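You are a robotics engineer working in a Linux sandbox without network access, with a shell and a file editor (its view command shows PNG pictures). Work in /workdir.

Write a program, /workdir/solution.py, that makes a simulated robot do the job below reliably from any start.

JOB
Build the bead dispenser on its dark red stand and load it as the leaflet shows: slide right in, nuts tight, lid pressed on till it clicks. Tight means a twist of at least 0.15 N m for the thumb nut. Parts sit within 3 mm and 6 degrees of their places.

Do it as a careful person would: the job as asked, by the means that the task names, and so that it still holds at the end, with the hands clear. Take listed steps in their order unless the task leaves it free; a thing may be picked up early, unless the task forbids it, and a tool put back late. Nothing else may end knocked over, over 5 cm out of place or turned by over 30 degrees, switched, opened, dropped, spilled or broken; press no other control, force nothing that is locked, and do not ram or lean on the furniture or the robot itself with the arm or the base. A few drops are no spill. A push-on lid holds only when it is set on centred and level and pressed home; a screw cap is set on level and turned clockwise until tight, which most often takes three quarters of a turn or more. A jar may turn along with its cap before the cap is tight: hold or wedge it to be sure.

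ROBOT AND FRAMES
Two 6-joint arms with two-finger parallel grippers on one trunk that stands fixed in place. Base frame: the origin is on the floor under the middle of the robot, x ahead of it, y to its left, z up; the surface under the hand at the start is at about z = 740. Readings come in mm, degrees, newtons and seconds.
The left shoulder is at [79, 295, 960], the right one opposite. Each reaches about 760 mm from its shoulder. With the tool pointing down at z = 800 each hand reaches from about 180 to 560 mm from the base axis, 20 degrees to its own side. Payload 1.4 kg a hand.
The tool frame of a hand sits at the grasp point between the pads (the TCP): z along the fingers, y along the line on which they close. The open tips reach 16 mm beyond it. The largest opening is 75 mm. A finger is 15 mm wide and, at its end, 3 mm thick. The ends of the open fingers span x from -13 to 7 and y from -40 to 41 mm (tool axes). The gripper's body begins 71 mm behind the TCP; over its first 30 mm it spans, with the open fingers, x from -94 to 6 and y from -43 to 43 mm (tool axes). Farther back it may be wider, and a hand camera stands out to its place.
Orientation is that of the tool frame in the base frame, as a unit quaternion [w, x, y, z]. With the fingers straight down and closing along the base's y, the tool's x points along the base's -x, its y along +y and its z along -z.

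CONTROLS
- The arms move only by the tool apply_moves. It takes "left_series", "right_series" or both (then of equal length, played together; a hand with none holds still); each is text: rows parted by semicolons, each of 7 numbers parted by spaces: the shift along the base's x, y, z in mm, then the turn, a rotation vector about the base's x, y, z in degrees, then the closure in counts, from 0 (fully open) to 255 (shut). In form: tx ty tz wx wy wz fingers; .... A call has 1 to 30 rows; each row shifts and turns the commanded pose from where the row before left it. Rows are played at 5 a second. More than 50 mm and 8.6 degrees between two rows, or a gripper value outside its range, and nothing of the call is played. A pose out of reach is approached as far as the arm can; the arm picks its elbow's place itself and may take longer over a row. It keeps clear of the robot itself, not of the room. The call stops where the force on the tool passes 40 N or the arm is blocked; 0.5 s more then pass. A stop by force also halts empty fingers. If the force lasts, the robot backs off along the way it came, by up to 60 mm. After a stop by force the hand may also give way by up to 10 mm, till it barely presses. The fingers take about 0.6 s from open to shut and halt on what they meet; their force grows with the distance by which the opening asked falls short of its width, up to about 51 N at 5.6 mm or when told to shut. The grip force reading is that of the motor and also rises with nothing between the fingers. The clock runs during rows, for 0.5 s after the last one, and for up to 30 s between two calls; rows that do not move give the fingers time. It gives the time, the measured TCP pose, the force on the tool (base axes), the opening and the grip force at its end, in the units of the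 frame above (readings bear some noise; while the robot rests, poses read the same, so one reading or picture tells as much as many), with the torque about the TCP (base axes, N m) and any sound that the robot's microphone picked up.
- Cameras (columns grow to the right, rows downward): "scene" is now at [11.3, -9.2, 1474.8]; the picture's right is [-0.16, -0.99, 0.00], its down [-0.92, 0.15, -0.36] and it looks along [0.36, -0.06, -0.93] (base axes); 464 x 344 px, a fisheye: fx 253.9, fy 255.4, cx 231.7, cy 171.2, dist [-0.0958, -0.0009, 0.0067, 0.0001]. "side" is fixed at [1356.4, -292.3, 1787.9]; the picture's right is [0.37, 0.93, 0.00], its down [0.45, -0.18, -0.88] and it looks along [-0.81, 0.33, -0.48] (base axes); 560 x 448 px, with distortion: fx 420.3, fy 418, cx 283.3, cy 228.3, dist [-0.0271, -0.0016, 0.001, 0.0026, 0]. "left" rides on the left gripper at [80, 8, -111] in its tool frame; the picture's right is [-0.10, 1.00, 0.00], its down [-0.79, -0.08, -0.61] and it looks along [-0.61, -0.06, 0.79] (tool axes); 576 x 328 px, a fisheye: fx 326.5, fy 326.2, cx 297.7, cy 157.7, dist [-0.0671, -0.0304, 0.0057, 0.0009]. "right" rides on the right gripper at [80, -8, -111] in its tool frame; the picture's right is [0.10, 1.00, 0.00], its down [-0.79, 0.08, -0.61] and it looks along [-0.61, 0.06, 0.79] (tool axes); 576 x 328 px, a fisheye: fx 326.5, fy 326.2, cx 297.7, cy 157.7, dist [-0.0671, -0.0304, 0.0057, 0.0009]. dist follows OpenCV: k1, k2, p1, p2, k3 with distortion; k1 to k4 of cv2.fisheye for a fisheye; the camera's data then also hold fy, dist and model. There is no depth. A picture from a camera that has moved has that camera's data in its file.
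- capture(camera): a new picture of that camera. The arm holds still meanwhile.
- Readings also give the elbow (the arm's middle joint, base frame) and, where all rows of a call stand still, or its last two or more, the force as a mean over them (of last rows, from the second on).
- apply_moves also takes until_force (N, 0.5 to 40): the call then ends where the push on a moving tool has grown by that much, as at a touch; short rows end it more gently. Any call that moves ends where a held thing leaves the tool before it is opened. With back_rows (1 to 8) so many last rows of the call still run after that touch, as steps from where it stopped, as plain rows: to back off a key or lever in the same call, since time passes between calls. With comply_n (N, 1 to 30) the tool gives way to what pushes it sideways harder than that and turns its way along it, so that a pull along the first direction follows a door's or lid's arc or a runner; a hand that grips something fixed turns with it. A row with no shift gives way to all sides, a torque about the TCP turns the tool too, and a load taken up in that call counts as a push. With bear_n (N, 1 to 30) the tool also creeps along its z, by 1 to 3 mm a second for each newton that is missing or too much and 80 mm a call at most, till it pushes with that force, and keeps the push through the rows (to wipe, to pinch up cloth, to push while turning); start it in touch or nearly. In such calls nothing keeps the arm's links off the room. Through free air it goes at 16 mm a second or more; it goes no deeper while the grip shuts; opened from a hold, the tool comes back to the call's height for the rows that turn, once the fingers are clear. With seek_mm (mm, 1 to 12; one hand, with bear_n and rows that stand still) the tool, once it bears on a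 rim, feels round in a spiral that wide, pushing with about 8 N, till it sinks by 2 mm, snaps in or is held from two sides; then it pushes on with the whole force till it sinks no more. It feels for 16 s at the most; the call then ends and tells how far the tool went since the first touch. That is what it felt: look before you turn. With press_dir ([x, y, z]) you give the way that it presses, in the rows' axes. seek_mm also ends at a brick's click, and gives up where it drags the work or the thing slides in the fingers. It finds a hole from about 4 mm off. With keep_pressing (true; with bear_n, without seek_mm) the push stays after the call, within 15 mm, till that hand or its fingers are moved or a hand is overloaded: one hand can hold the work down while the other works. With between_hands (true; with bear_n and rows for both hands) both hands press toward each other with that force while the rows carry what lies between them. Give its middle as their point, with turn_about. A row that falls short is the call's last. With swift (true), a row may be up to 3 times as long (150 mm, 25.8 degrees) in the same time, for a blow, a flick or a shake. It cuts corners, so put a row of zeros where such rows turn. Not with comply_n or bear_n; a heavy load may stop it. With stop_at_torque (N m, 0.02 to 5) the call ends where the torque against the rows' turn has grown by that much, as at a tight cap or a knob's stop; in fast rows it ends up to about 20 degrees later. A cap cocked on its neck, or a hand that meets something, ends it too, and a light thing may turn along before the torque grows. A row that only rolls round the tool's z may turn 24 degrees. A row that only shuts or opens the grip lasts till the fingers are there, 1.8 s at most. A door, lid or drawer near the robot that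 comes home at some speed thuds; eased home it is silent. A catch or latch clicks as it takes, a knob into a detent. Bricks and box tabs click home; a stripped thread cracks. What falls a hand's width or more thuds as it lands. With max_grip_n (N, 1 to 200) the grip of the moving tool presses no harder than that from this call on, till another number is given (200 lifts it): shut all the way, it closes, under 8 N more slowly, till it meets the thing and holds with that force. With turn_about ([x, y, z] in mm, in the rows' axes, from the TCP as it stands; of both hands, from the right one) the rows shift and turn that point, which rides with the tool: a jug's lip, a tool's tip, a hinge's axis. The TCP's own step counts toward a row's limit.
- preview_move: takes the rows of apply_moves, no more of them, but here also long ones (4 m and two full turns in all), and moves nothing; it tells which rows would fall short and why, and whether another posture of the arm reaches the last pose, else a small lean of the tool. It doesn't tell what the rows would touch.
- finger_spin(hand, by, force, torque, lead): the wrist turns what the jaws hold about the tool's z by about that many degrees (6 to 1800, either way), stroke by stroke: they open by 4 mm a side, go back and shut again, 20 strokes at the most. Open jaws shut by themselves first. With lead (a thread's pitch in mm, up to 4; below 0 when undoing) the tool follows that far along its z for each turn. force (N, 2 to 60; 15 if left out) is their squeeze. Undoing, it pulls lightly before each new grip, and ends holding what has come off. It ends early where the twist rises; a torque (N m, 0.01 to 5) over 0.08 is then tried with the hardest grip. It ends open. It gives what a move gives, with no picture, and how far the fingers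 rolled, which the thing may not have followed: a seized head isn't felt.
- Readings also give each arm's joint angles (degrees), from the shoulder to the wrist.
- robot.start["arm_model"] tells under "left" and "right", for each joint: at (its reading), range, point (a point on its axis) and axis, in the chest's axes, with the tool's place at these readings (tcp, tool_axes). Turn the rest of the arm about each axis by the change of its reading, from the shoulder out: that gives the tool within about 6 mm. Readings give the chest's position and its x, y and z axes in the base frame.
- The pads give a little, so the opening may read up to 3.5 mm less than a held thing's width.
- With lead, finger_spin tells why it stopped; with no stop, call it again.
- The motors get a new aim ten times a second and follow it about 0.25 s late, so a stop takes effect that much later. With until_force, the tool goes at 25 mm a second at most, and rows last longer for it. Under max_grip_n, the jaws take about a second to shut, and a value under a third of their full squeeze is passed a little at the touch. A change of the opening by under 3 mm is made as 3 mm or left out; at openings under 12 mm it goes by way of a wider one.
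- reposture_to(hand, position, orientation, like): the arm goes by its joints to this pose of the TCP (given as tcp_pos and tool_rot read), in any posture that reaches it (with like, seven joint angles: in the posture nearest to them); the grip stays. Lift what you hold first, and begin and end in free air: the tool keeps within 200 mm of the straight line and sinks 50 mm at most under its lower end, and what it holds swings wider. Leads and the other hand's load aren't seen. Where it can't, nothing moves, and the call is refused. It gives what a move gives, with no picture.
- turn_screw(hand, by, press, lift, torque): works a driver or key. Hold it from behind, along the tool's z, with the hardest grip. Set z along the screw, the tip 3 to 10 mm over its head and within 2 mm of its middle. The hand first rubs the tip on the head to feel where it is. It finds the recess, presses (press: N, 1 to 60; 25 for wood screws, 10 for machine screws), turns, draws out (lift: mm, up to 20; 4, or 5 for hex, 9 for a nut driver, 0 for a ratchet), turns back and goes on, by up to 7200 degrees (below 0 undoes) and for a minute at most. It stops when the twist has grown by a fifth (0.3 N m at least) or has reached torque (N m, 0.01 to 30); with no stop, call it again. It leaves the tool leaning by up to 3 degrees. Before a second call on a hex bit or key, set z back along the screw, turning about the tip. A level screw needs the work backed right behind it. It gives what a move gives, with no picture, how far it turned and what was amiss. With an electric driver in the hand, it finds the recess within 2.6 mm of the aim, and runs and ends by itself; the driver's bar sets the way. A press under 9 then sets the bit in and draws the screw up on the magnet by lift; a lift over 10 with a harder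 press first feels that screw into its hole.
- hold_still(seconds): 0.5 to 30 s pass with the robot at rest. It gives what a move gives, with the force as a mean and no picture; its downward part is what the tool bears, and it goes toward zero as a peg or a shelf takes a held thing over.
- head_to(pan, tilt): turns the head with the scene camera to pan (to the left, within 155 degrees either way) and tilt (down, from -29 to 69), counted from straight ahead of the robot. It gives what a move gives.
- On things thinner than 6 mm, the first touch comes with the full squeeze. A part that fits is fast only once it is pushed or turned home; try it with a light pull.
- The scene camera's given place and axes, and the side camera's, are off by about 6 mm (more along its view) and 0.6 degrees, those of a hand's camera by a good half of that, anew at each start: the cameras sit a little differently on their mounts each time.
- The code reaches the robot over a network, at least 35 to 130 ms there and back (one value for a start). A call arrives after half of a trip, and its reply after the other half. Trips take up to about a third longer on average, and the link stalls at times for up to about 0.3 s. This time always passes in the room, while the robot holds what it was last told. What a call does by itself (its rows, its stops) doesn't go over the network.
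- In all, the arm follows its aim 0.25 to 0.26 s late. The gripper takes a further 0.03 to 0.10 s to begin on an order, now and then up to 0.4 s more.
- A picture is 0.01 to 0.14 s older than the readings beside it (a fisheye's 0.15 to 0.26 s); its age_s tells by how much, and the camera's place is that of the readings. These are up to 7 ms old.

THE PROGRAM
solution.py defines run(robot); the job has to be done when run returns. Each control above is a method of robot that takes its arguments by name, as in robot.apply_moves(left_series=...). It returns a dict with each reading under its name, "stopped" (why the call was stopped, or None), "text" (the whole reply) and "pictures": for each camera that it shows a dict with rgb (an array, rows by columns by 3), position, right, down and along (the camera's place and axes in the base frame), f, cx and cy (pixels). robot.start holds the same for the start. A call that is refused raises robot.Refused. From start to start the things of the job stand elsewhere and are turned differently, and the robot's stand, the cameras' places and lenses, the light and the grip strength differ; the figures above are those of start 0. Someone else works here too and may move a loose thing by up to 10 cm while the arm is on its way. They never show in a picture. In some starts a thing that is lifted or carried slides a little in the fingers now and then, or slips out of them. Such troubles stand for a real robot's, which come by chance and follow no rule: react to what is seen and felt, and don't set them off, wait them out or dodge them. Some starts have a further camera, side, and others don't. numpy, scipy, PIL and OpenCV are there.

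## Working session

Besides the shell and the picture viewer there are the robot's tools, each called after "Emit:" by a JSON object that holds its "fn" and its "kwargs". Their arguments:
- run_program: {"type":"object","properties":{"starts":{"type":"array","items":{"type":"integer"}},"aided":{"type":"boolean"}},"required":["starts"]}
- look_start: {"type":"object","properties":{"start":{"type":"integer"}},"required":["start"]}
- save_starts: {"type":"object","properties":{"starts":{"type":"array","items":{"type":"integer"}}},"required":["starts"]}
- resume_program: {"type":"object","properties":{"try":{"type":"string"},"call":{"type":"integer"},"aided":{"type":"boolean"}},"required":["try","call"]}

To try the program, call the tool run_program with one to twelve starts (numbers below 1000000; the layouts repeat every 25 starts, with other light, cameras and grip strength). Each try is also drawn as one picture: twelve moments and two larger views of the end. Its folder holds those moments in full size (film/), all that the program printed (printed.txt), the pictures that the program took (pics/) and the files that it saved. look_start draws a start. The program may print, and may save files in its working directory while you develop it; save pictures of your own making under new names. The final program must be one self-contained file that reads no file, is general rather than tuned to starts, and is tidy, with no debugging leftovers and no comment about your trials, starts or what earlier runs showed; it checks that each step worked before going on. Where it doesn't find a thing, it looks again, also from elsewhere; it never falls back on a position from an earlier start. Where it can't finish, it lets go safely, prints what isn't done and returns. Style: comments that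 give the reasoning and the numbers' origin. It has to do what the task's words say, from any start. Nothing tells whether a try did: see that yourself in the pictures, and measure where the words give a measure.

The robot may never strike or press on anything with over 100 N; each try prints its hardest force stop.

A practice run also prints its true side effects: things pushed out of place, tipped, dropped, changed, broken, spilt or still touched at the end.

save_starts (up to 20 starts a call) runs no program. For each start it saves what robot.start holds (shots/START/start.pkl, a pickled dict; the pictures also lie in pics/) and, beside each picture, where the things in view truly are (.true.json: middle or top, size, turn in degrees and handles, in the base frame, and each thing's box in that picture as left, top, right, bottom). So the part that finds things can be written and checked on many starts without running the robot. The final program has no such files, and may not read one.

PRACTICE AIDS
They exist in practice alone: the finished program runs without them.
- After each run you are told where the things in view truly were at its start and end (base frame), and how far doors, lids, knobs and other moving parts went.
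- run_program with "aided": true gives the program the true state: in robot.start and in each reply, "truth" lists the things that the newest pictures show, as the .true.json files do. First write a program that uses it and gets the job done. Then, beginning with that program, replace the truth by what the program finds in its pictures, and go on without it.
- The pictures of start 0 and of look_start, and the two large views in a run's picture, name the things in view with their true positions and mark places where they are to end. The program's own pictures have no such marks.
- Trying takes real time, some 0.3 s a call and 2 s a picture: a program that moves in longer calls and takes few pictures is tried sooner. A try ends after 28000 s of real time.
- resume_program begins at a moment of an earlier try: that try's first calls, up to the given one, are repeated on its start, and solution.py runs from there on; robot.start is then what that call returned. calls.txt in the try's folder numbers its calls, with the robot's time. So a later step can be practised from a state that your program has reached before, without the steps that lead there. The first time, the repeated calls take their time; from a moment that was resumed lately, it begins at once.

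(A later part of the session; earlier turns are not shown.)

```bash
cd /workdir; ls; ls runs; wc -l src/*.py; cat build.sh; cat src/a_geom.py src/b_shapes.py
```

```text
__pycache__
build.sh
dev
pics
runs
shots
solution.py
src
start0
tmp
002_start1
003_start1
004_start1
005_start1
006_start1
006_start2
006_start3
007_start14
007_start17
007_start6
008_start14
008_start17
008_start5
008_start6
009_start13
009_start14
009_start17
010_start12
010_start13
010_start14
010_start17
011_start12
011_start14
011_start17
012_start0
012_start14
012_start2
012_start3
012_start4
012_start5
012_start8
012_start9
013_start12
013_start14
013_start17
013_start3
013_start5
014_start17
015_start0
015_start14
015_start17
015_start2
015_start3
015_start5
016_start0
016_start14
016_start27
016_start3
016_start42
016_start5
017_start42
018_start0
018_start16
018_start3
018_start42
018_start7
018_start9
019_start0
020_start0
020_start10
020_start11
020_start15
020_start18
020_start7
021_start1
021_start19
021_start4
021_start6
022_start4
023_start6
   166 src/a_geom.py
   217 src/b_shapes.py
   245 src/c_vision.py
   199 src/d_arm.py
   124 src/e_plan.py
   242 src/f_cell.py
   221 src/g_find.py
   312 src/h_handle.py
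   396 src/i_job.py
  2122 total
#!/bin/bash
# ./build.sh -> final file (DEV lines stripped);  ./build.sh dev -> with the logging harness
cd /workdir
if [ "$1" = dev ]; then (echo 'import os; os.environ["OPENBLAS_NUM_THREADS"]="1"'; cat src/*.py dev/wrap.py dev/main.py) > solution.py
else cat src/*.py | grep -v '# DEV$' > solution.py; fi
python3 -m py_compile solution.py && wc -l solution.py
"""Builds the bead dispenser on its stand and loads it, in the leaflet's order.

Steps: slide, cover, two thumb nuts, catch cup, tube, three beads, lid.

The arms' readings are off by millimetres and degrees, while the fits have
about half a millimetre of play. So the stand, which is screwed to the table,
serves as a calibration target: every part is found, gripped and lined up by
fitting its outline in the hand cameras' pictures. The stand often lies beyond
the reach of a hand that points straight down, so grips lean; a part is set
down with the lean that it was picked up with and so stays level.

Units are mm and degrees. Poses are 4x4 matrices, in the base frame unless
said otherwise. The sizes of the stand, the parts and the hand were measured
by fitting their outlines in pictures from several sides.
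"""
import collections
import functools
import itertools
import time

import cv2
import numpy as np
from scipy.optimize import least_squares
from scipy.spatial import ConvexHull
from scipy.spatial.transform import Rotation

TABLE = 740.0
UP = np.array([0.0, 0.0, 1.0])


# ------------------------------------------------------------------ geometry

def rot(vector):
    return Rotation.from_rotvec(np.radians(vector)).as_matrix()


def rotvec(R):
    return np.degrees(Rotation.from_matrix(R).as_rotvec())


def pose(p=(0, 0, 0), R=np.eye(3)):
    p, R = np.asarray(p, float), np.asarray(R, float)
    T = np.zeros(np.broadcast_shapes(p.shape[:-1], R.shape[:-2]) + (4, 4))
    T[..., :3, :3], T[..., :3, 3], T[..., 3, 3] = R, p, 1
    return T


def upright(p, yaw=0.0):
    return pose(p, rot(np.multiply.outer(yaw, UP)))


def inv(T):
    return np.linalg.inv(T)


def apply(T, points):
    return np.asarray(points, float) @ np.swapaxes(T[..., :3, :3], -1, -2) + (
        T[..., None, :3, 3] if T.ndim > 2 else T[:3, 3])


def shifted(T, by):
    return pose(by) @ T


def twist(x, centre):
    """A turn by x[3:] about `centre`, then a shift by x[:3]."""
    R = rot(x[3:])
    return pose(x[:3] + centre - R @ centre, R)


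def difference(A, B):
    """The shift and the turn that take pose B to pose A."""
    return np.r_[A[:3, 3] - B[:3, 3], rotvec(A[:3, :3] @ B[:3, :3].T)]


def nudged(T, x):
    return twist(np.asarray(x, float), T[:3, 3]) @ T


def yaw_of(T):
    return np.degrees(np.arctan2(T[1, 0], T[0, 0]))


def tilt_of(T):
    return np.degrees(np.arccos(np.clip(T[..., 2, 2], -1, 1)))


def wrap(angle, period=360.0):
    return (angle + period / 2) % period - period / 2


def norm(v):
    v = np.asarray(v)
    return np.sqrt(np.einsum("...i,...i", v, v))


def ramp(x, zero, one):
    return np.clip((x - zero) / (one - zero), 0, 1)


# ---------------------------------------------------------------- kinematics
# Link sizes and joint ranges are those of robot.start["arm_model"], turned to
# all-zero readings. The "hand frame" has the tool's axes, but its origin is
# the pinch point, 8 mm beyond the TCP: the parts are only 13 to 20 mm high,
# and so they are held half way between the TCP and the fingertips.

SIDE = {"left": 1, "right": -1}
PINCH = pose([0, 0, 8.0])
JOINT_LOW = np.array([-148.0, -88, 2, -88, 2, -118])
JOINT_HIGH = np.array([173.0, 118, 175, 88, 178, 118])
UPPER_ARM, FOREARM, WRIST_LINK = 264.0, np.hypot(60, 245), 74.0
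WRIST_IN_HAND = np.array([-44.0, 0, -174.3])


def shoulder(side):
    return np.array([60.0, 300.0 * SIDE[side], 960.0])


def forward(side, q):
    """The hand frame at joint angles q."""
    s = SIDE[side]
    points = shoulder(side) + [[0, 0, 0], [20, 0, 0], [20, 0, 264], [-40, 0, 509],
                               [-40, 0, 583], [-40, 0, 583]]
    axes = np.array([[0, 0, -s], [0, 1, 0], [0, 1, 0], [0, 1, 0], [-s, 0, 0], [0, 1, 0]])
    T = np.eye(4)
    for point, R in zip(points, rot(axes * np.asarray(q)[:, None])):
        T = T @ pose(point - R @ point, R)
    R = np.array([[1.0, 0, 0], [0, 0, -s], [0, s, 0]])
    return T @ pose(points[5] - R @ WRIST_IN_HAND, R)


def joints(side, T):
    """Joint angles for one or many hand poses; out of reach the elbow is straight."""
    x, z = T[..., :3, 0], T[..., :3, 2]
    wrist = T[..., :3, 3] + T[..., :3, :3] @ WRIST_IN_HAND - shoulder(side)
    azimuth = np.arctan2(wrist[..., 1], wrist[..., 0])
    out = np.stack([np.cos(azimuth), np.sin(azimuth), 0 * azimuth], -1)
    pitch = np.arctan2((z * out).sum(-1), z[..., 2]) % (2 * np.pi)
    sideways = np.arcsin(np.clip((z * np.cross(UP, out)).sum(-1), -1, 1))
    r = norm(wrist[..., :2]) - 20 - WRIST_LINK * np.sin(pitch)
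    h = wrist[..., 2] - WRIST_LINK * np.cos(pitch)
    c = (r * r + h * h - UPPER_ARM ** 2 - FOREARM ** 2) / (2 * UPPER_ARM * FOREARM)
    bend = np.arccos(np.clip(c, -1, 1))
    q2 = np.arctan2(r, h) - np.arctan2(FOREARM * np.sin(bend), UPPER_ARM + FOREARM * np.cos(bend))
    q3 = bend + np.arctan2(60, 245)
    x0 = out * np.cos(pitch)[..., None] - UP * np.sin(pitch)[..., None]
    roll = np.arctan2((x * np.cross(z, x0)).sum(-1), (x * x0).sum(-1))
    s = SIDE[side]
    return np.degrees(np.stack([-s * azimuth, q2, q3, pitch - q2 - q3,
                                np.pi / 2 + s * sideways, -s * roll], -1))


def hand_at(point, yaw, lean):
    """Hand pose with level jaws, fingers leaning from straight down toward `yaw`."""
    yaw, lean = np.broadcast_arrays(np.asarray(yaw, float), np.asarray(lean, float))
    turn = rot(np.multiply.outer(yaw, UP)) @ rot(np.multiply.outer(lean, [0, -1.0, 0]))
    return pose(point, turn @ np.diag([-1.0, 1, -1]))


def bearing(side, point):
    d = np.asarray(point)[:2] - shoulder(side)[:2]
    return np.degrees(np.arctan2(d[1], d[0]))


def radius(side, point):
    return norm(np.asarray(point)[..., :2] - shoulder(side)[:2])


# -------------------------------------------------------------------- shapes
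# A shape is a set of convex solids, each of one colour, and of edges. Edge
# samples are rows of point, tangent and a flag: a crease (1) shows even with
# the same colour on both sides; other edges count only where colours differ.

NOTHING, RED, WOOD, PURPLE, GREEN, DARK, BRASS, WHITE, CLEAR, HAND = range(10)
FACETS = 24


def solid(planes):
    """Pads a convex solid's planes (outward normal, offset) to a common count."""
    planes = np.asarray(planes, float)
    return planes[np.minimum(np.arange(FACETS + 2), len(planes) - 1)]


def box(x0, x1, y0, y1, z0, z1):
    return solid([[-1, 0, 0, x0], [1, 0, 0, -x1], [0, -1, 0, y0],
                  [0, 1, 0, -y1], [0, 0, -1, z0], [0, 0, 1, -z1]])


def cylinder(r, z0, z1, x=0.0, y=0.0, taper=0.0):
    """An upright cylinder; with `taper` its radius shrinks by that much toward the top."""
    a = np.arange(FACETS) * 2 * np.pi / FACETS
    c, s, k = np.cos(a), np.sin(a), taper / (z1 - z0)
    return solid(np.vstack([np.c_[c, s, k + 0 * a, -0.996 * r - c * x - s * y - k * z0],
                            [[0, 0, -1, z0], [0, 0, 1, -z1]]]))


def hull(points):
    return solid(np.unique(ConvexHull(points).equations.round(5), axis=0))


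def line(a, b, n, trim=3.0, crease=0):
    a, b = np.array(a, float), np.array(b, float)
    t = (b - a) / norm(b - a)
    along = np.linspace(trim, norm(b - a) - trim, n)
    return np.c_[a + along[:, None] * t, np.tile([*t, crease], (n, 1))]


def outline(corners, z, trim=3.0, crease=0):
    sides = zip(corners, corners[1:] + corners[:1])
    return np.vstack([line((*a, z), (*b, z), 3 + int(norm(np.subtract(a, b)) / 7), trim, crease)
                      for a, b in sides])


def corners_of(x0, x1, y0, y1):
    return [(x0, y0), (x1, y0), (x1, y1), (x0, y1)]


def circle(r, z, x=0.0, y=0.0, n=36, crease=0):
    a = np.arange(n) * 2 * np.pi / n
    c, s = np.cos(a), np.sin(a)
    return np.c_[x + r * c, y + r * s, z + 0 * a, -s, c, 0 * a, crease + 0 * a]


class Shape:
    """Solids and edges in a frame of their own, with z = 0 at the underside."""

    def __init__(self):
        self.solids, self.colours, self.edges, self.rounds, self.ball = [], [], [], [], None

    def block(self, colour, x0, x1, y0, y1, z0, z1, trim=3.0):
        self.add(colour, box(x0, x1, y0, y1, z0, z1))
        corners = corners_of(x0, x1, y0, y1)
        self.edges += [outline(corners, z0, trim), outline(corners, z1, trim)]
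        if z1 - z0 > 15:
            self.edges += [line((*c, z0), (*c, z1), int((z1 - z0) / 5)) for c in corners]
        return self

    def round(self, colour, r, z0, z1, x=0.0, y=0.0, crease=0):
        self.add(colour, cylinder(r, z0, z1, x, y))
        n = 40 if r > 9 else 20 if r > 5 else 10
        self.edges += [circle(r, z0, x, y, n, crease), circle(r, z1, x, y, n, crease)]
        self.rounds.append((r, z0, z1, x, y))
        return self

    def bevel(self, colour, r, z0, z1, taper, crease=0):
        self.edges.append(circle(r - taper, z1, crease=crease))
        return self.add(colour, cylinder(r, z0, z1, taper=taper))

    def rim(self, r, z):
        self.edges.append(circle(r, z, n=28, crease=1))
        return self

    def hole(self, r, z, x=0.0, y=0.0):
        self.edges.append(circle(r, z, x, y, 28 if r > 9 else 12))
        return self.add(DARK, cylinder(r, z - 0.1, z + 0.05, x, y))

    def add(self, colour, planes):
        self.solids.append(planes)
        self.colours.append(colour)
        return self

    def joined(self, other, offset):
        """This shape with another one set on it."""
        new = Shape()
        new.solids = self.solids + [s @ pose(-np.array(offset)) for s in other.solids]
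        new.colours = self.colours + other.colours
        new.edges = self.edges + [e + [*offset, 0, 0, 0, 0] for e in other.edges]
        x, y, z = offset
        new.rounds = self.rounds + [np.add(r, (0, z, z, x, y)) for r in other.rounds]
        return new

    def seen_from(self, eye):
        """Edge samples and solids; round things' flanks depend on the viewpoint."""
        edges, solids, colours = list(self.edges), list(self.solids), list(self.colours)
        for r, z0, z1, x, y in self.rounds:
            d = eye[:2] - [x, y]
            spread = np.arccos(min(1.0, r / max(norm(d), 1e-6)))
            for a in np.arctan2(d[1], d[0]) + np.array([spread, -spread]):
                foot = (x + r * np.cos(a), y + r * np.sin(a))
                edges.append(line((*foot, z0), (*foot, z1), 2 + int((z1 - z0) / 4), 1.0))
        if self.ball:
            # A ball looks like a disc that faces the eye.
            r = self.ball
            d = norm(eye - r * UP)
            z = (eye - r * UP) / d
            x = np.cross(z, [0.6, 0.8, 0.0])
            x /= norm(x)
            T = pose(r * UP + z * r * r / d, np.c_[x, np.cross(z, x), z])
            rim = circle(r * np.sqrt(1 - (r / d) ** 2), 0)
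            edges.append(np.c_[apply(T, rim[:, :3]), rim[:, 3:6] @ T[:3, :3].T, rim[:, 6]])
            solids.append(cylinder(r, -0.1, 0.1) @ inv(T))
            colours.append(PURPLE)
        return np.vstack(edges), np.array(solids), colours


# The stand's frame: origin on the table under the middle of the block, x along
# the channel toward its open end, y away from the side with the chute.
BOARD_TOP, CHANNEL_FLOOR, BLOCK_TOP, COVER_TOP, STUD_TOP = 4.0, 60.0, 81.7, 87.7, 98.0
STUDS = ((45.0, 28.0), (-45.0, -28.0))
RING, RING_TOP = (33.7, -75.7), 9.0
SLIDE_HOME, SOCKET_TOP, TUBE_TOP, LID_HOME = 17.0, COVER_TOP + 14.6, COVER_TOP + 82, COVER_TOP + 76.2
NUT_STARTED, BEAD = 5.3, 9.7    # a nut's height where its thread starts; a bead's radius


def stand_shape():
    s = Shape()
    s.add(WOOD, box(-75, 75, -107.8, 49.8, 0, BOARD_TOP))
    s.edges.append(outline(corners_of(-75, 75, -107.8, 49.8), BOARD_TOP, 4))
    s.add(RED, box(-59.8, 59.8, -39.8, 39.8, BOARD_TOP, CHANNEL_FLOOR))
    for wall in ((-59.8, 59.8, -39.8, -17.5), (-59.8, 59.8, 17.5, 39.8), (-59.8, -50.3, -20, 20)):
        s.add(RED, box(*wall, CHANNEL_FLOOR, BLOCK_TOP))
    corners = corners_of(-59.8, 59.8, -39.8, 39.8)
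    channel = [(59.8, 17.5), (-50.3, 17.5), (-50.3, -17.5), (59.8, -17.5)]
    s.edges += [outline(corners, BOARD_TOP, 4), outline(corners, BLOCK_TOP - 0.2)]
    s.edges += [line((*a, BLOCK_TOP - 0.2), (*b, BLOCK_TOP - 0.2), 10, 4, crease=1)
                for a, b in zip(channel, channel[1:])]
    s.edges += [line((*c, BOARD_TOP), (*c, BLOCK_TOP), 14, 4) for c in corners]
    s.add(PURPLE, box(20.5, 47.5, -53, -30, BOARD_TOP, 30))
    for x, y in STUDS:
        s.round(WHITE, 3, BLOCK_TOP, STUD_TOP, x, y)
    return s.hole(11.6, CHANNEL_FLOOR, 34.0)


def slide_shape():
    s = Shape().block(WOOD, -67.4, 67.4, -16.9, 16.9, 0, 21.4).hole(11.3, 21.4, -17.5)
    return s.round(PURPLE, 7.8, 27.5, 35.8, 56.5).add(PURPLE, cylinder(6.5, 21.4, 37, 56.5))


def cover_shape():
    s = Shape().block(PURPLE, -58, 58, -40, 40, 0, 6, trim=8).round(PURPLE, 17.8, 6, 20.6)
    return s.hole(14.2, 20.6).rim(17.79, 20.6)


def nut_shape():
    return Shape().round(BRASS, 10.75, 5.45, 13.9).round(BRASS, 6.95, 0, 5.45).hole(3.13, 13.9).rim(10.74, 13.9)


def cup_shape():
    return Shape().round(GREEN, 22, 0, 18.1).rim(19.3, 18.1)


def tube_shape():
    return Shape().round(CLEAR, 13.8, 0, 70.9).round(WHITE, 20, 70.9, 76.2).round(WHITE, 17.4, 76.2, 82).rim(14.9, 82)


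def lid_shape():
    return Shape().round(PURPLE, 20.6, 0, 10.6).bevel(PURPLE, 20.6, 10.6, 12.9, 1.5, crease=1)


def bead_shape():
    s = Shape()
    s.ball = BEAD
    return s


def finger_shape(opening):
    """The fingers' outline from the hand camera, in the hand frame."""
    s = Shape()
    for side in (1, -1):
        def at(x, out, z):
            return x, side * (opening / 2 + out), z - PINCH[2, 3]
        s.edges += [line(at(6.6, 2.6, 12.4), at(6.6, 5.4, -3), 10, 0, 1),
                    line(at(6.6, 6.85, -12), at(6.6, 11.6, -24), 6, 0, 1),
                    line(at(-19.85, 0.6, 0), at(-33.8, 0.6, -22), 12, 0, 1),
                    line(at(6.1, 0.6, 13.9), at(6.1, 1.2, 13.9), 4, 0, 1)]
    return s.add(HAND, box(0, 1, 0, 1, -400, -399))


@functools.lru_cache(maxsize=64)
def hand_solids(opening):
    """What the hand hides from its own camera, 1.5 mm larger all round."""
    solids = [box(-94, 8.5, -70, 70, -110, -62)]
    profile = ((8.5, -1.2, 17), (8.5, 4, 17), (-5, -1.2, 17), (-5, 4, 17), (-21, -1.2, 1),
               (8.5, -1.2, -60), (8.5, 24, -60), (8.5, 22, -40), (-62, -1.2, -60), (-62, 22, -60))
    for side in (1, -1):
        solids.append(hull([(x, side * (opening / 2 + out), z - PINCH[2, 3])
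                            for x, out, z in profile]))
    return np.array(solids)


SHAPES = {"slide": slide_shape(), "cover": cover_shape(), "nut": nut_shape(), "cup": cup_shape(),
          "tube": tube_shape(), "bead": bead_shape(), "lid": lid_shape(),
          "rest": Shape().block(WOOD, -75, 75, -25, 25, 0, 12)}
```

```bash
cd /workdir; cat src/g_find.py
```

```text
# ------------------------------------------------------------------ searching

# What each kind shows from above, in the order of search, large before small:
# how many there are, the height of the top, its half length, half width and
# corner radius, and its colour. The wooden rest matters as the beads' support.
TOPS = {"cover": (1, 6, 54, 36, 4, PURPLE), "slide": (1, 19, 67, 17, 0, WOOD),
        "rest": (1, 11, 75, 25, 0, WOOD), "lid": (1, 10, 0, 0, 21, PURPLE),
        "cup": (1, 16, 0, 0, 22, GREEN), "bead": (3, 12, 0, 0, 10.5, PURPLE),
        "nut": (2, 12, 0, 0, 11, BRASS), "tube": (1, 78, 0, 0, 19, WHITE)}
# Only the tube and the nuts topple when they fall. Per kind: what it then shows from above,
# how far from its foot its middle is, and the turns and tilts (from its radii) to be tried.
TOPPLED = {"tube": ((1, 20, 38, 12, 3, WHITE), 41, (0, 180), (85,)),
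           "nut": (TOPS["nut"], 8, range(0, 360, 30), (55, 90))}


def correlate(image, kernel):
    return cv2.filter2D(np.float32(image), -1, np.float32(kernel), borderType=cv2.BORDER_CONSTANT)


def hints(view, stand, top, others, within=999):
    """The places and yaws, `within` mm of the stand, at which a view looks most like `top`.

    The picture is mapped onto the level of that top, where it has its true
    outline, and is matched by the direction of its edges and by colour.
    """
    _, level, a, b, corner, colour = top
    pitch = 4 if a else 2
    grid = apply(stand, area_grid(pitch) + level * UP)
    local = apply(inv(view.T), grid)
    uv = view.lens.project(local)
    free = ~np.isin(view.expected(others), (HAND, RED, colour))
    free = sample(cv2.erode(np.float32(free), np.ones((2, 2))), uv / 4) * view.lens.shows(local) * (norm(local) < 600)

    def mapped(image):
        return sample(cv2.GaussianBlur(image, (0, 0), 0.3 * pitch), uv)

    # Squaring the gradient as a complex number drops its sign and keeps its direction.
    image = mapped(view.mixed)
    slope = (cv2.Sobel(image, -1, 1, 0) + 1j * cv2.Sobel(image, -1, 0, 1)) / 8
    slope = (slope * slope).sum(-1) / (0.7 * image[..., 0] + 0.15) ** 2
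    slope *= ramp(np.abs(slope) ** 0.5, 0.01, 0.06) * free / (np.abs(slope) + 1e-9)
    # Brass and clear plastic mirror anything, but aren't purple, green or red.
    plain = colour in (BRASS, WHITE)
    look = -mapped(view.looks[PURPLE] + view.looks[GREEN] + view.looks[RED]) if plain else mapped(view.looks[colour]) * free
    steps = pitch * np.arange(-int((a + corner + 14) / pitch), int((a + corner + 14) / pitch) + 1)
    patch = np.stack([*np.meshgrid(steps, steps), 0 * np.outer(steps, steps)], -1)
    yaws, merits = np.arange(0, 180 if a else 1, 10), []
    for yaw in yaws:
        out = gaps(patch, [(0, 0, yaw, a, b, corner, 999)], table=False)
        rim, inside, band = np.exp(-0.5 * (out / pitch) ** 2), out < 0, (out > 2) & (out < 10)
        rim = rim / rim.sum() * np.exp(2j * np.arctan2(*np.gradient(out)))
        merits.append(correlate(slope.real, rim.real) + correlate(slope.imag, rim.imag)
                      + correlate(look, inside / inside.sum() - (0 if plain else 0.7) * band / band.sum()))
    best, found = np.max(merits, 0) * (norm(grid - stand[:3, 3]) < within), []
    while len(found) < 5 and best.max() > (0.4 if plain else 0.65):
        i, j = np.unravel_index(best.argmax(), best.shape)
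        found.append((grid[i, j], yaw_of(stand) + yaws[np.argmax([m[i, j] for m in merits])]))
        best[norm(grid - grid[i, j]) < b + corner + 4] = 0
    return found


def likeness(view, kind, fit, others):
    """How like the part a fitted outline is, from 0 to 1, and the share of it in sight."""
    inside, outside, share = view.colour_match(SHAPES[kind], fit.T, TOPS[kind][5], others)
    if kind == "nut" and tilt_of(fit.T) < 30:
        # Brass shows anything from black to white, but the bore is darker than the face.
        dark = view.at(view.looks[DARK], apply(fit.T, np.vstack([[0, 0, 13.9], circle(7, 13.9, n=12)[:, :3]])))
        return fit.score * ramp(dark[0] - np.median(dark[1:]), 0, 0.4), share
    if kind == "tube":
        # The clear body leaves only faint edges; the collar has next to no colour.
        vivid = view.at(view.vivid, apply(fit.T, circle(17, 80)[:, :3])).mean()
        return min(1.0, 1.25 * fit.score) * ramp(vivid, 0.4, 0.2), share
    # Glare pales the large flat tops of the cover and the wooden parts.
    return fit.score * ramp(inside - 0.5 * outside, 0, 0.8 if kind == "cup" else 0.5 if kind in ROUND else 0.3), share


class Finder(Cell):

    def lookouts(self, arm, cells):
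        """Hand poses to search from, and how well each shows each cell, from 0 to 1."""
        out, swing, height, turn, lean = np.array(list(itertools.product(
            (220, 300, 380, 460), range(-75, 61, 15), (150, 210), (-70, -35, 0, 35, 70), (-20, 0))), float).T
        swing *= SIDE[arm.side]
        points = shoulder(arm.side) * [1, 1, 0] + np.c_[
            out * np.cos(np.radians(swing)), out * np.sin(np.radians(swing)), TABLE + height]
        hands = hand_at(points, swing + turn, lean)
        hands = hands[(arm.slack(hands) > 6) & (points[:, 0] > 230)
                      & (clearance(hands, hand_balls(arm.side, 0), self.obstacles()) > 45)]
        cameras, lens = hands @ arm.mount, arm.lens
        # The shut fingers, widened by half a small part, hide the same pixels from everywhere.
        rays = lens.coarse_rays()
        free = first_hits(rays.reshape(-1, 3), hand_solids(0) @ arm.mount)[0] < 0
        free = cv2.erode(np.float32(free.reshape(rays.shape[:2]) & lens.shows(rays)), np.ones((9, 9)))
        local, back = apply(inv(cameras), cells), cameras[:, None, :3, 3] - cells
        worth = sample(free, lens.project(local) / 4)
        worth *= ramp(norm(back), 540, 330) * ramp(back[..., 2] / norm(back), 0.45, 0.75)
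        for z in (25, 50, 75):
            worth *= gaps(cells + back * z / back[..., 2:], [self.block()]) > 5
        return hands, worth

    def resting(self, view, point, yaw):
        """The pose of a part whose top shows at `point`: on the rest, the board or the table."""
        ray = (point - view.T[:3, 3]) / (point[2] - view.T[2, 3])
        for support in [p.prisms()[0] for p in self.parts if p.kind == "rest"] + [self.board()]:
            p = point + ray * (support[6] - TABLE)
            if gaps(p * [1, 1, 0], [support], table=False) < 0:
                return upright([p[0], p[1], support[6]], yaw)
        return upright([point[0], point[1], TABLE], yaw)

    def upright_poses(self, view, kind):
        """The poses that a view hints at for a part that stands on the table."""
        return [self.resting(view, point, yaw + turn) for point, yaw in hints(view, self.stand, TOPS[kind], self.others())
                for turn in ((0, 180) if kind == "slide" else (0,))]

    def fallen_poses(self, view, kind):
        """The poses that a view hints at for a part that has fallen on the stand, or on its side."""
        deck = shifted(self.stand, (BLOCK_TOP if kind in ("slide", "cover") else COVER_TOP) * UP)
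        poses = [upright([*point[:2], deck[2, 3]], yaw + turn) for point, yaw in hints(view, deck, TOPS[kind], [], 90)
                 for turn in ((0, 180) if kind == "slide" else (0,))]
        if kind in TOPPLED:
            top, middle, turns, tilts = TOPPLED[kind]
            poses += [upright(point - 2 * UP, yaw + turn) @ pose(R=rot([0, tilt, 0])) @ pose(-middle * UP)
                      for point, yaw in hints(view, self.stand, top, self.others()) for turn in turns for tilt in tilts]
        return poses

    def rate(self, views, kind, T, fallen):
        """How like a part at T the views look, from 0 to 1, and its pose in the best of them."""
        others, total, weights, best = self.others(), 0.0, 0.3, (0.0, T)
        doubt = [5, 5, 4, 6, 6, 8] if fallen else [4, 4, 1, 0.2, 0.2, 0.01 if kind in ROUND else 5]
        for view in views:
            top = apply(inv(view.T) @ T, TOPS[kind][1] * UP)
            if norm(top) < 600 and view.lens.shows(top, -20):
                shifts = (-4, 0, 4) if kind == "nut" and not fallen else (0,)
                fit = view.fit_around(SHAPES[kind], T, doubt, shifts, others, 5.5)
                like, share = likeness(view, kind, fit, others)
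                weight = ramp(share, 0.3, 0.9) * ramp(norm(top), 620, 350) * (fit.count >= 15)
                total, weights = total + like * weight, weights + weight
                best = max(best, (like * weight, fit.T), key=lambda b: b[0])
        return total / weights, best[1]

    def candidates(self, views, kind, memory, fallen):
        """Rated poses of a kind; `memory` keeps what each view alone makes of its hints."""
        for view in views:
            if (view, kind, fallen) not in memory:
                poses = self.fallen_poses(view, kind) if fallen else self.upright_poses(view, kind)
                memory[view, kind, fallen] = [self.rate([view], kind, T, fallen) for T in poses]
        found = []
        for rating, T in sorted((p for view in views for p in memory[view, kind, fallen]), key=lambda p: -p[0]):
            taken = [other for _, other in found] + [p.T for p in self.parts if p.kind == kind]
            if rating > 0.12 and len(found) < 6 and all(norm(T[:3, 3] - other[:3, 3]) > 14 for other in taken):
                found.append(self.rate(views, kind, T, fallen))
        return found

    def missing(self, kind):
        return TOPS[kind][0] - sum(p.kind == kind for p in self.parts)

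    def identify(self, views, least, memory, fallen):
        """Adds the missing parts that are rated over `least`; gives the places of likely others."""
        unsure = []
        for kind in filter(self.missing, TOPS):
            found = self.candidates(views, kind, memory, False)
            if fallen and kind != "rest":
                found += self.candidates(views, kind, memory, True)
            print("  cand", kind, [(round(r, 2), T[:3, 3].round(), round(tilt_of(T))) for r, T in sorted(found, key=lambda p: -p[0])[:3]])  # DEV
            for rating, T in sorted(found, key=lambda p: -p[0])[:self.missing(kind)]:
                if rating > least and all(norm(T[:3, 3] - p.T[:3, 3]) > 14 for p in self.parts if p.kind == kind):
                    self.parts.append(Part(kind, levelled(kind, T)))
                else:
                    unsure.append(T[:3, 3])
        return unsure

    def map_clutter(self, views):
        """Marks where the table is bare, and where only strong colour has shown 14 mm above it."""
        points = apply(self.stand, area_grid(8).reshape(-1, 3) + 14 * UP)
        for view in views:
            free = cv2.erode(np.float32(view.expected(self.others()) == NOTHING), np.ones((4, 4)))
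            local = apply(inv(view.T), points)
            seen = (view.at(free, points, 4) > 0.5) & view.lens.shows(local) & (norm(local) < 500) & (self.bare <= 0)
            self.bare[seen] = np.where(view.at(view.vivid, points)[seen] > 0.42, -1, 1)

    def search(self, lost=(), strict=False):
        """Looks until all missing parts are found; first around the places of those `lost`.

        Each view is taken from where most of what is still unseen shows, so
        that a part hidden by the stand or by glare is seen from another side.
        """
        cells = apply(self.stand, area_grid(20).reshape(-1, 3))
        cells = cells[np.minimum(radius("left", cells), radius("right", cells)) < 720]

        def around(places, width):
            return sum(np.exp(-(norm(cells[:, :2] - p[:2]) / width) ** 2) for p in places)

        weights = ramp(norm(cells - self.stand[:3, 3]), 800, 300) * (0.03 if lost else 1) + around(lost, 110)
        spots = [(arm, *self.lookouts(arm, cells)) for arm in self.arms.values()]
        views, memory = [], {}
        for count in range(1, 25):
            arm, hands, worth = max(spots, key=lambda s: (s[2] @ weights).max())
            k = (worth @ weights).argmax()
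            weights *= 1 - 0.8 * worth[k]
            worth[k] = 0
            arm.closure = 255
            self.travel(arm, hands[k])
            views.append(self.look(arm, learn=True))
            if count >= (2 if lost else 8) and count % 2 == 0:
                # Parts rate 0.5 to 0.9 and look-alikes under 0.35. With many views less
                # has to do, unless it is in doubt whether a part is missing at all.
                unsure = self.identify(views, 0.45 if strict or count < 14 else 0.33 if count < 20 else 0.25, memory, bool(lost))
                weights += 10 * weights.mean() * around(unsure, 30)
                if not any(map(self.missing, TOPS)):
                    break
        self.map_clutter(views)
        absent = [kind for kind in TOPS if kind != "rest" and self.missing(kind)]
        if absent:
            raise Stuck("can't find: " + ", ".join(absent))

    def look_again(self, part):
        """Searches for a part, starting from where it was last."""
        self.parts.remove(part)
        self.search([part.T[:3, 3]])
```

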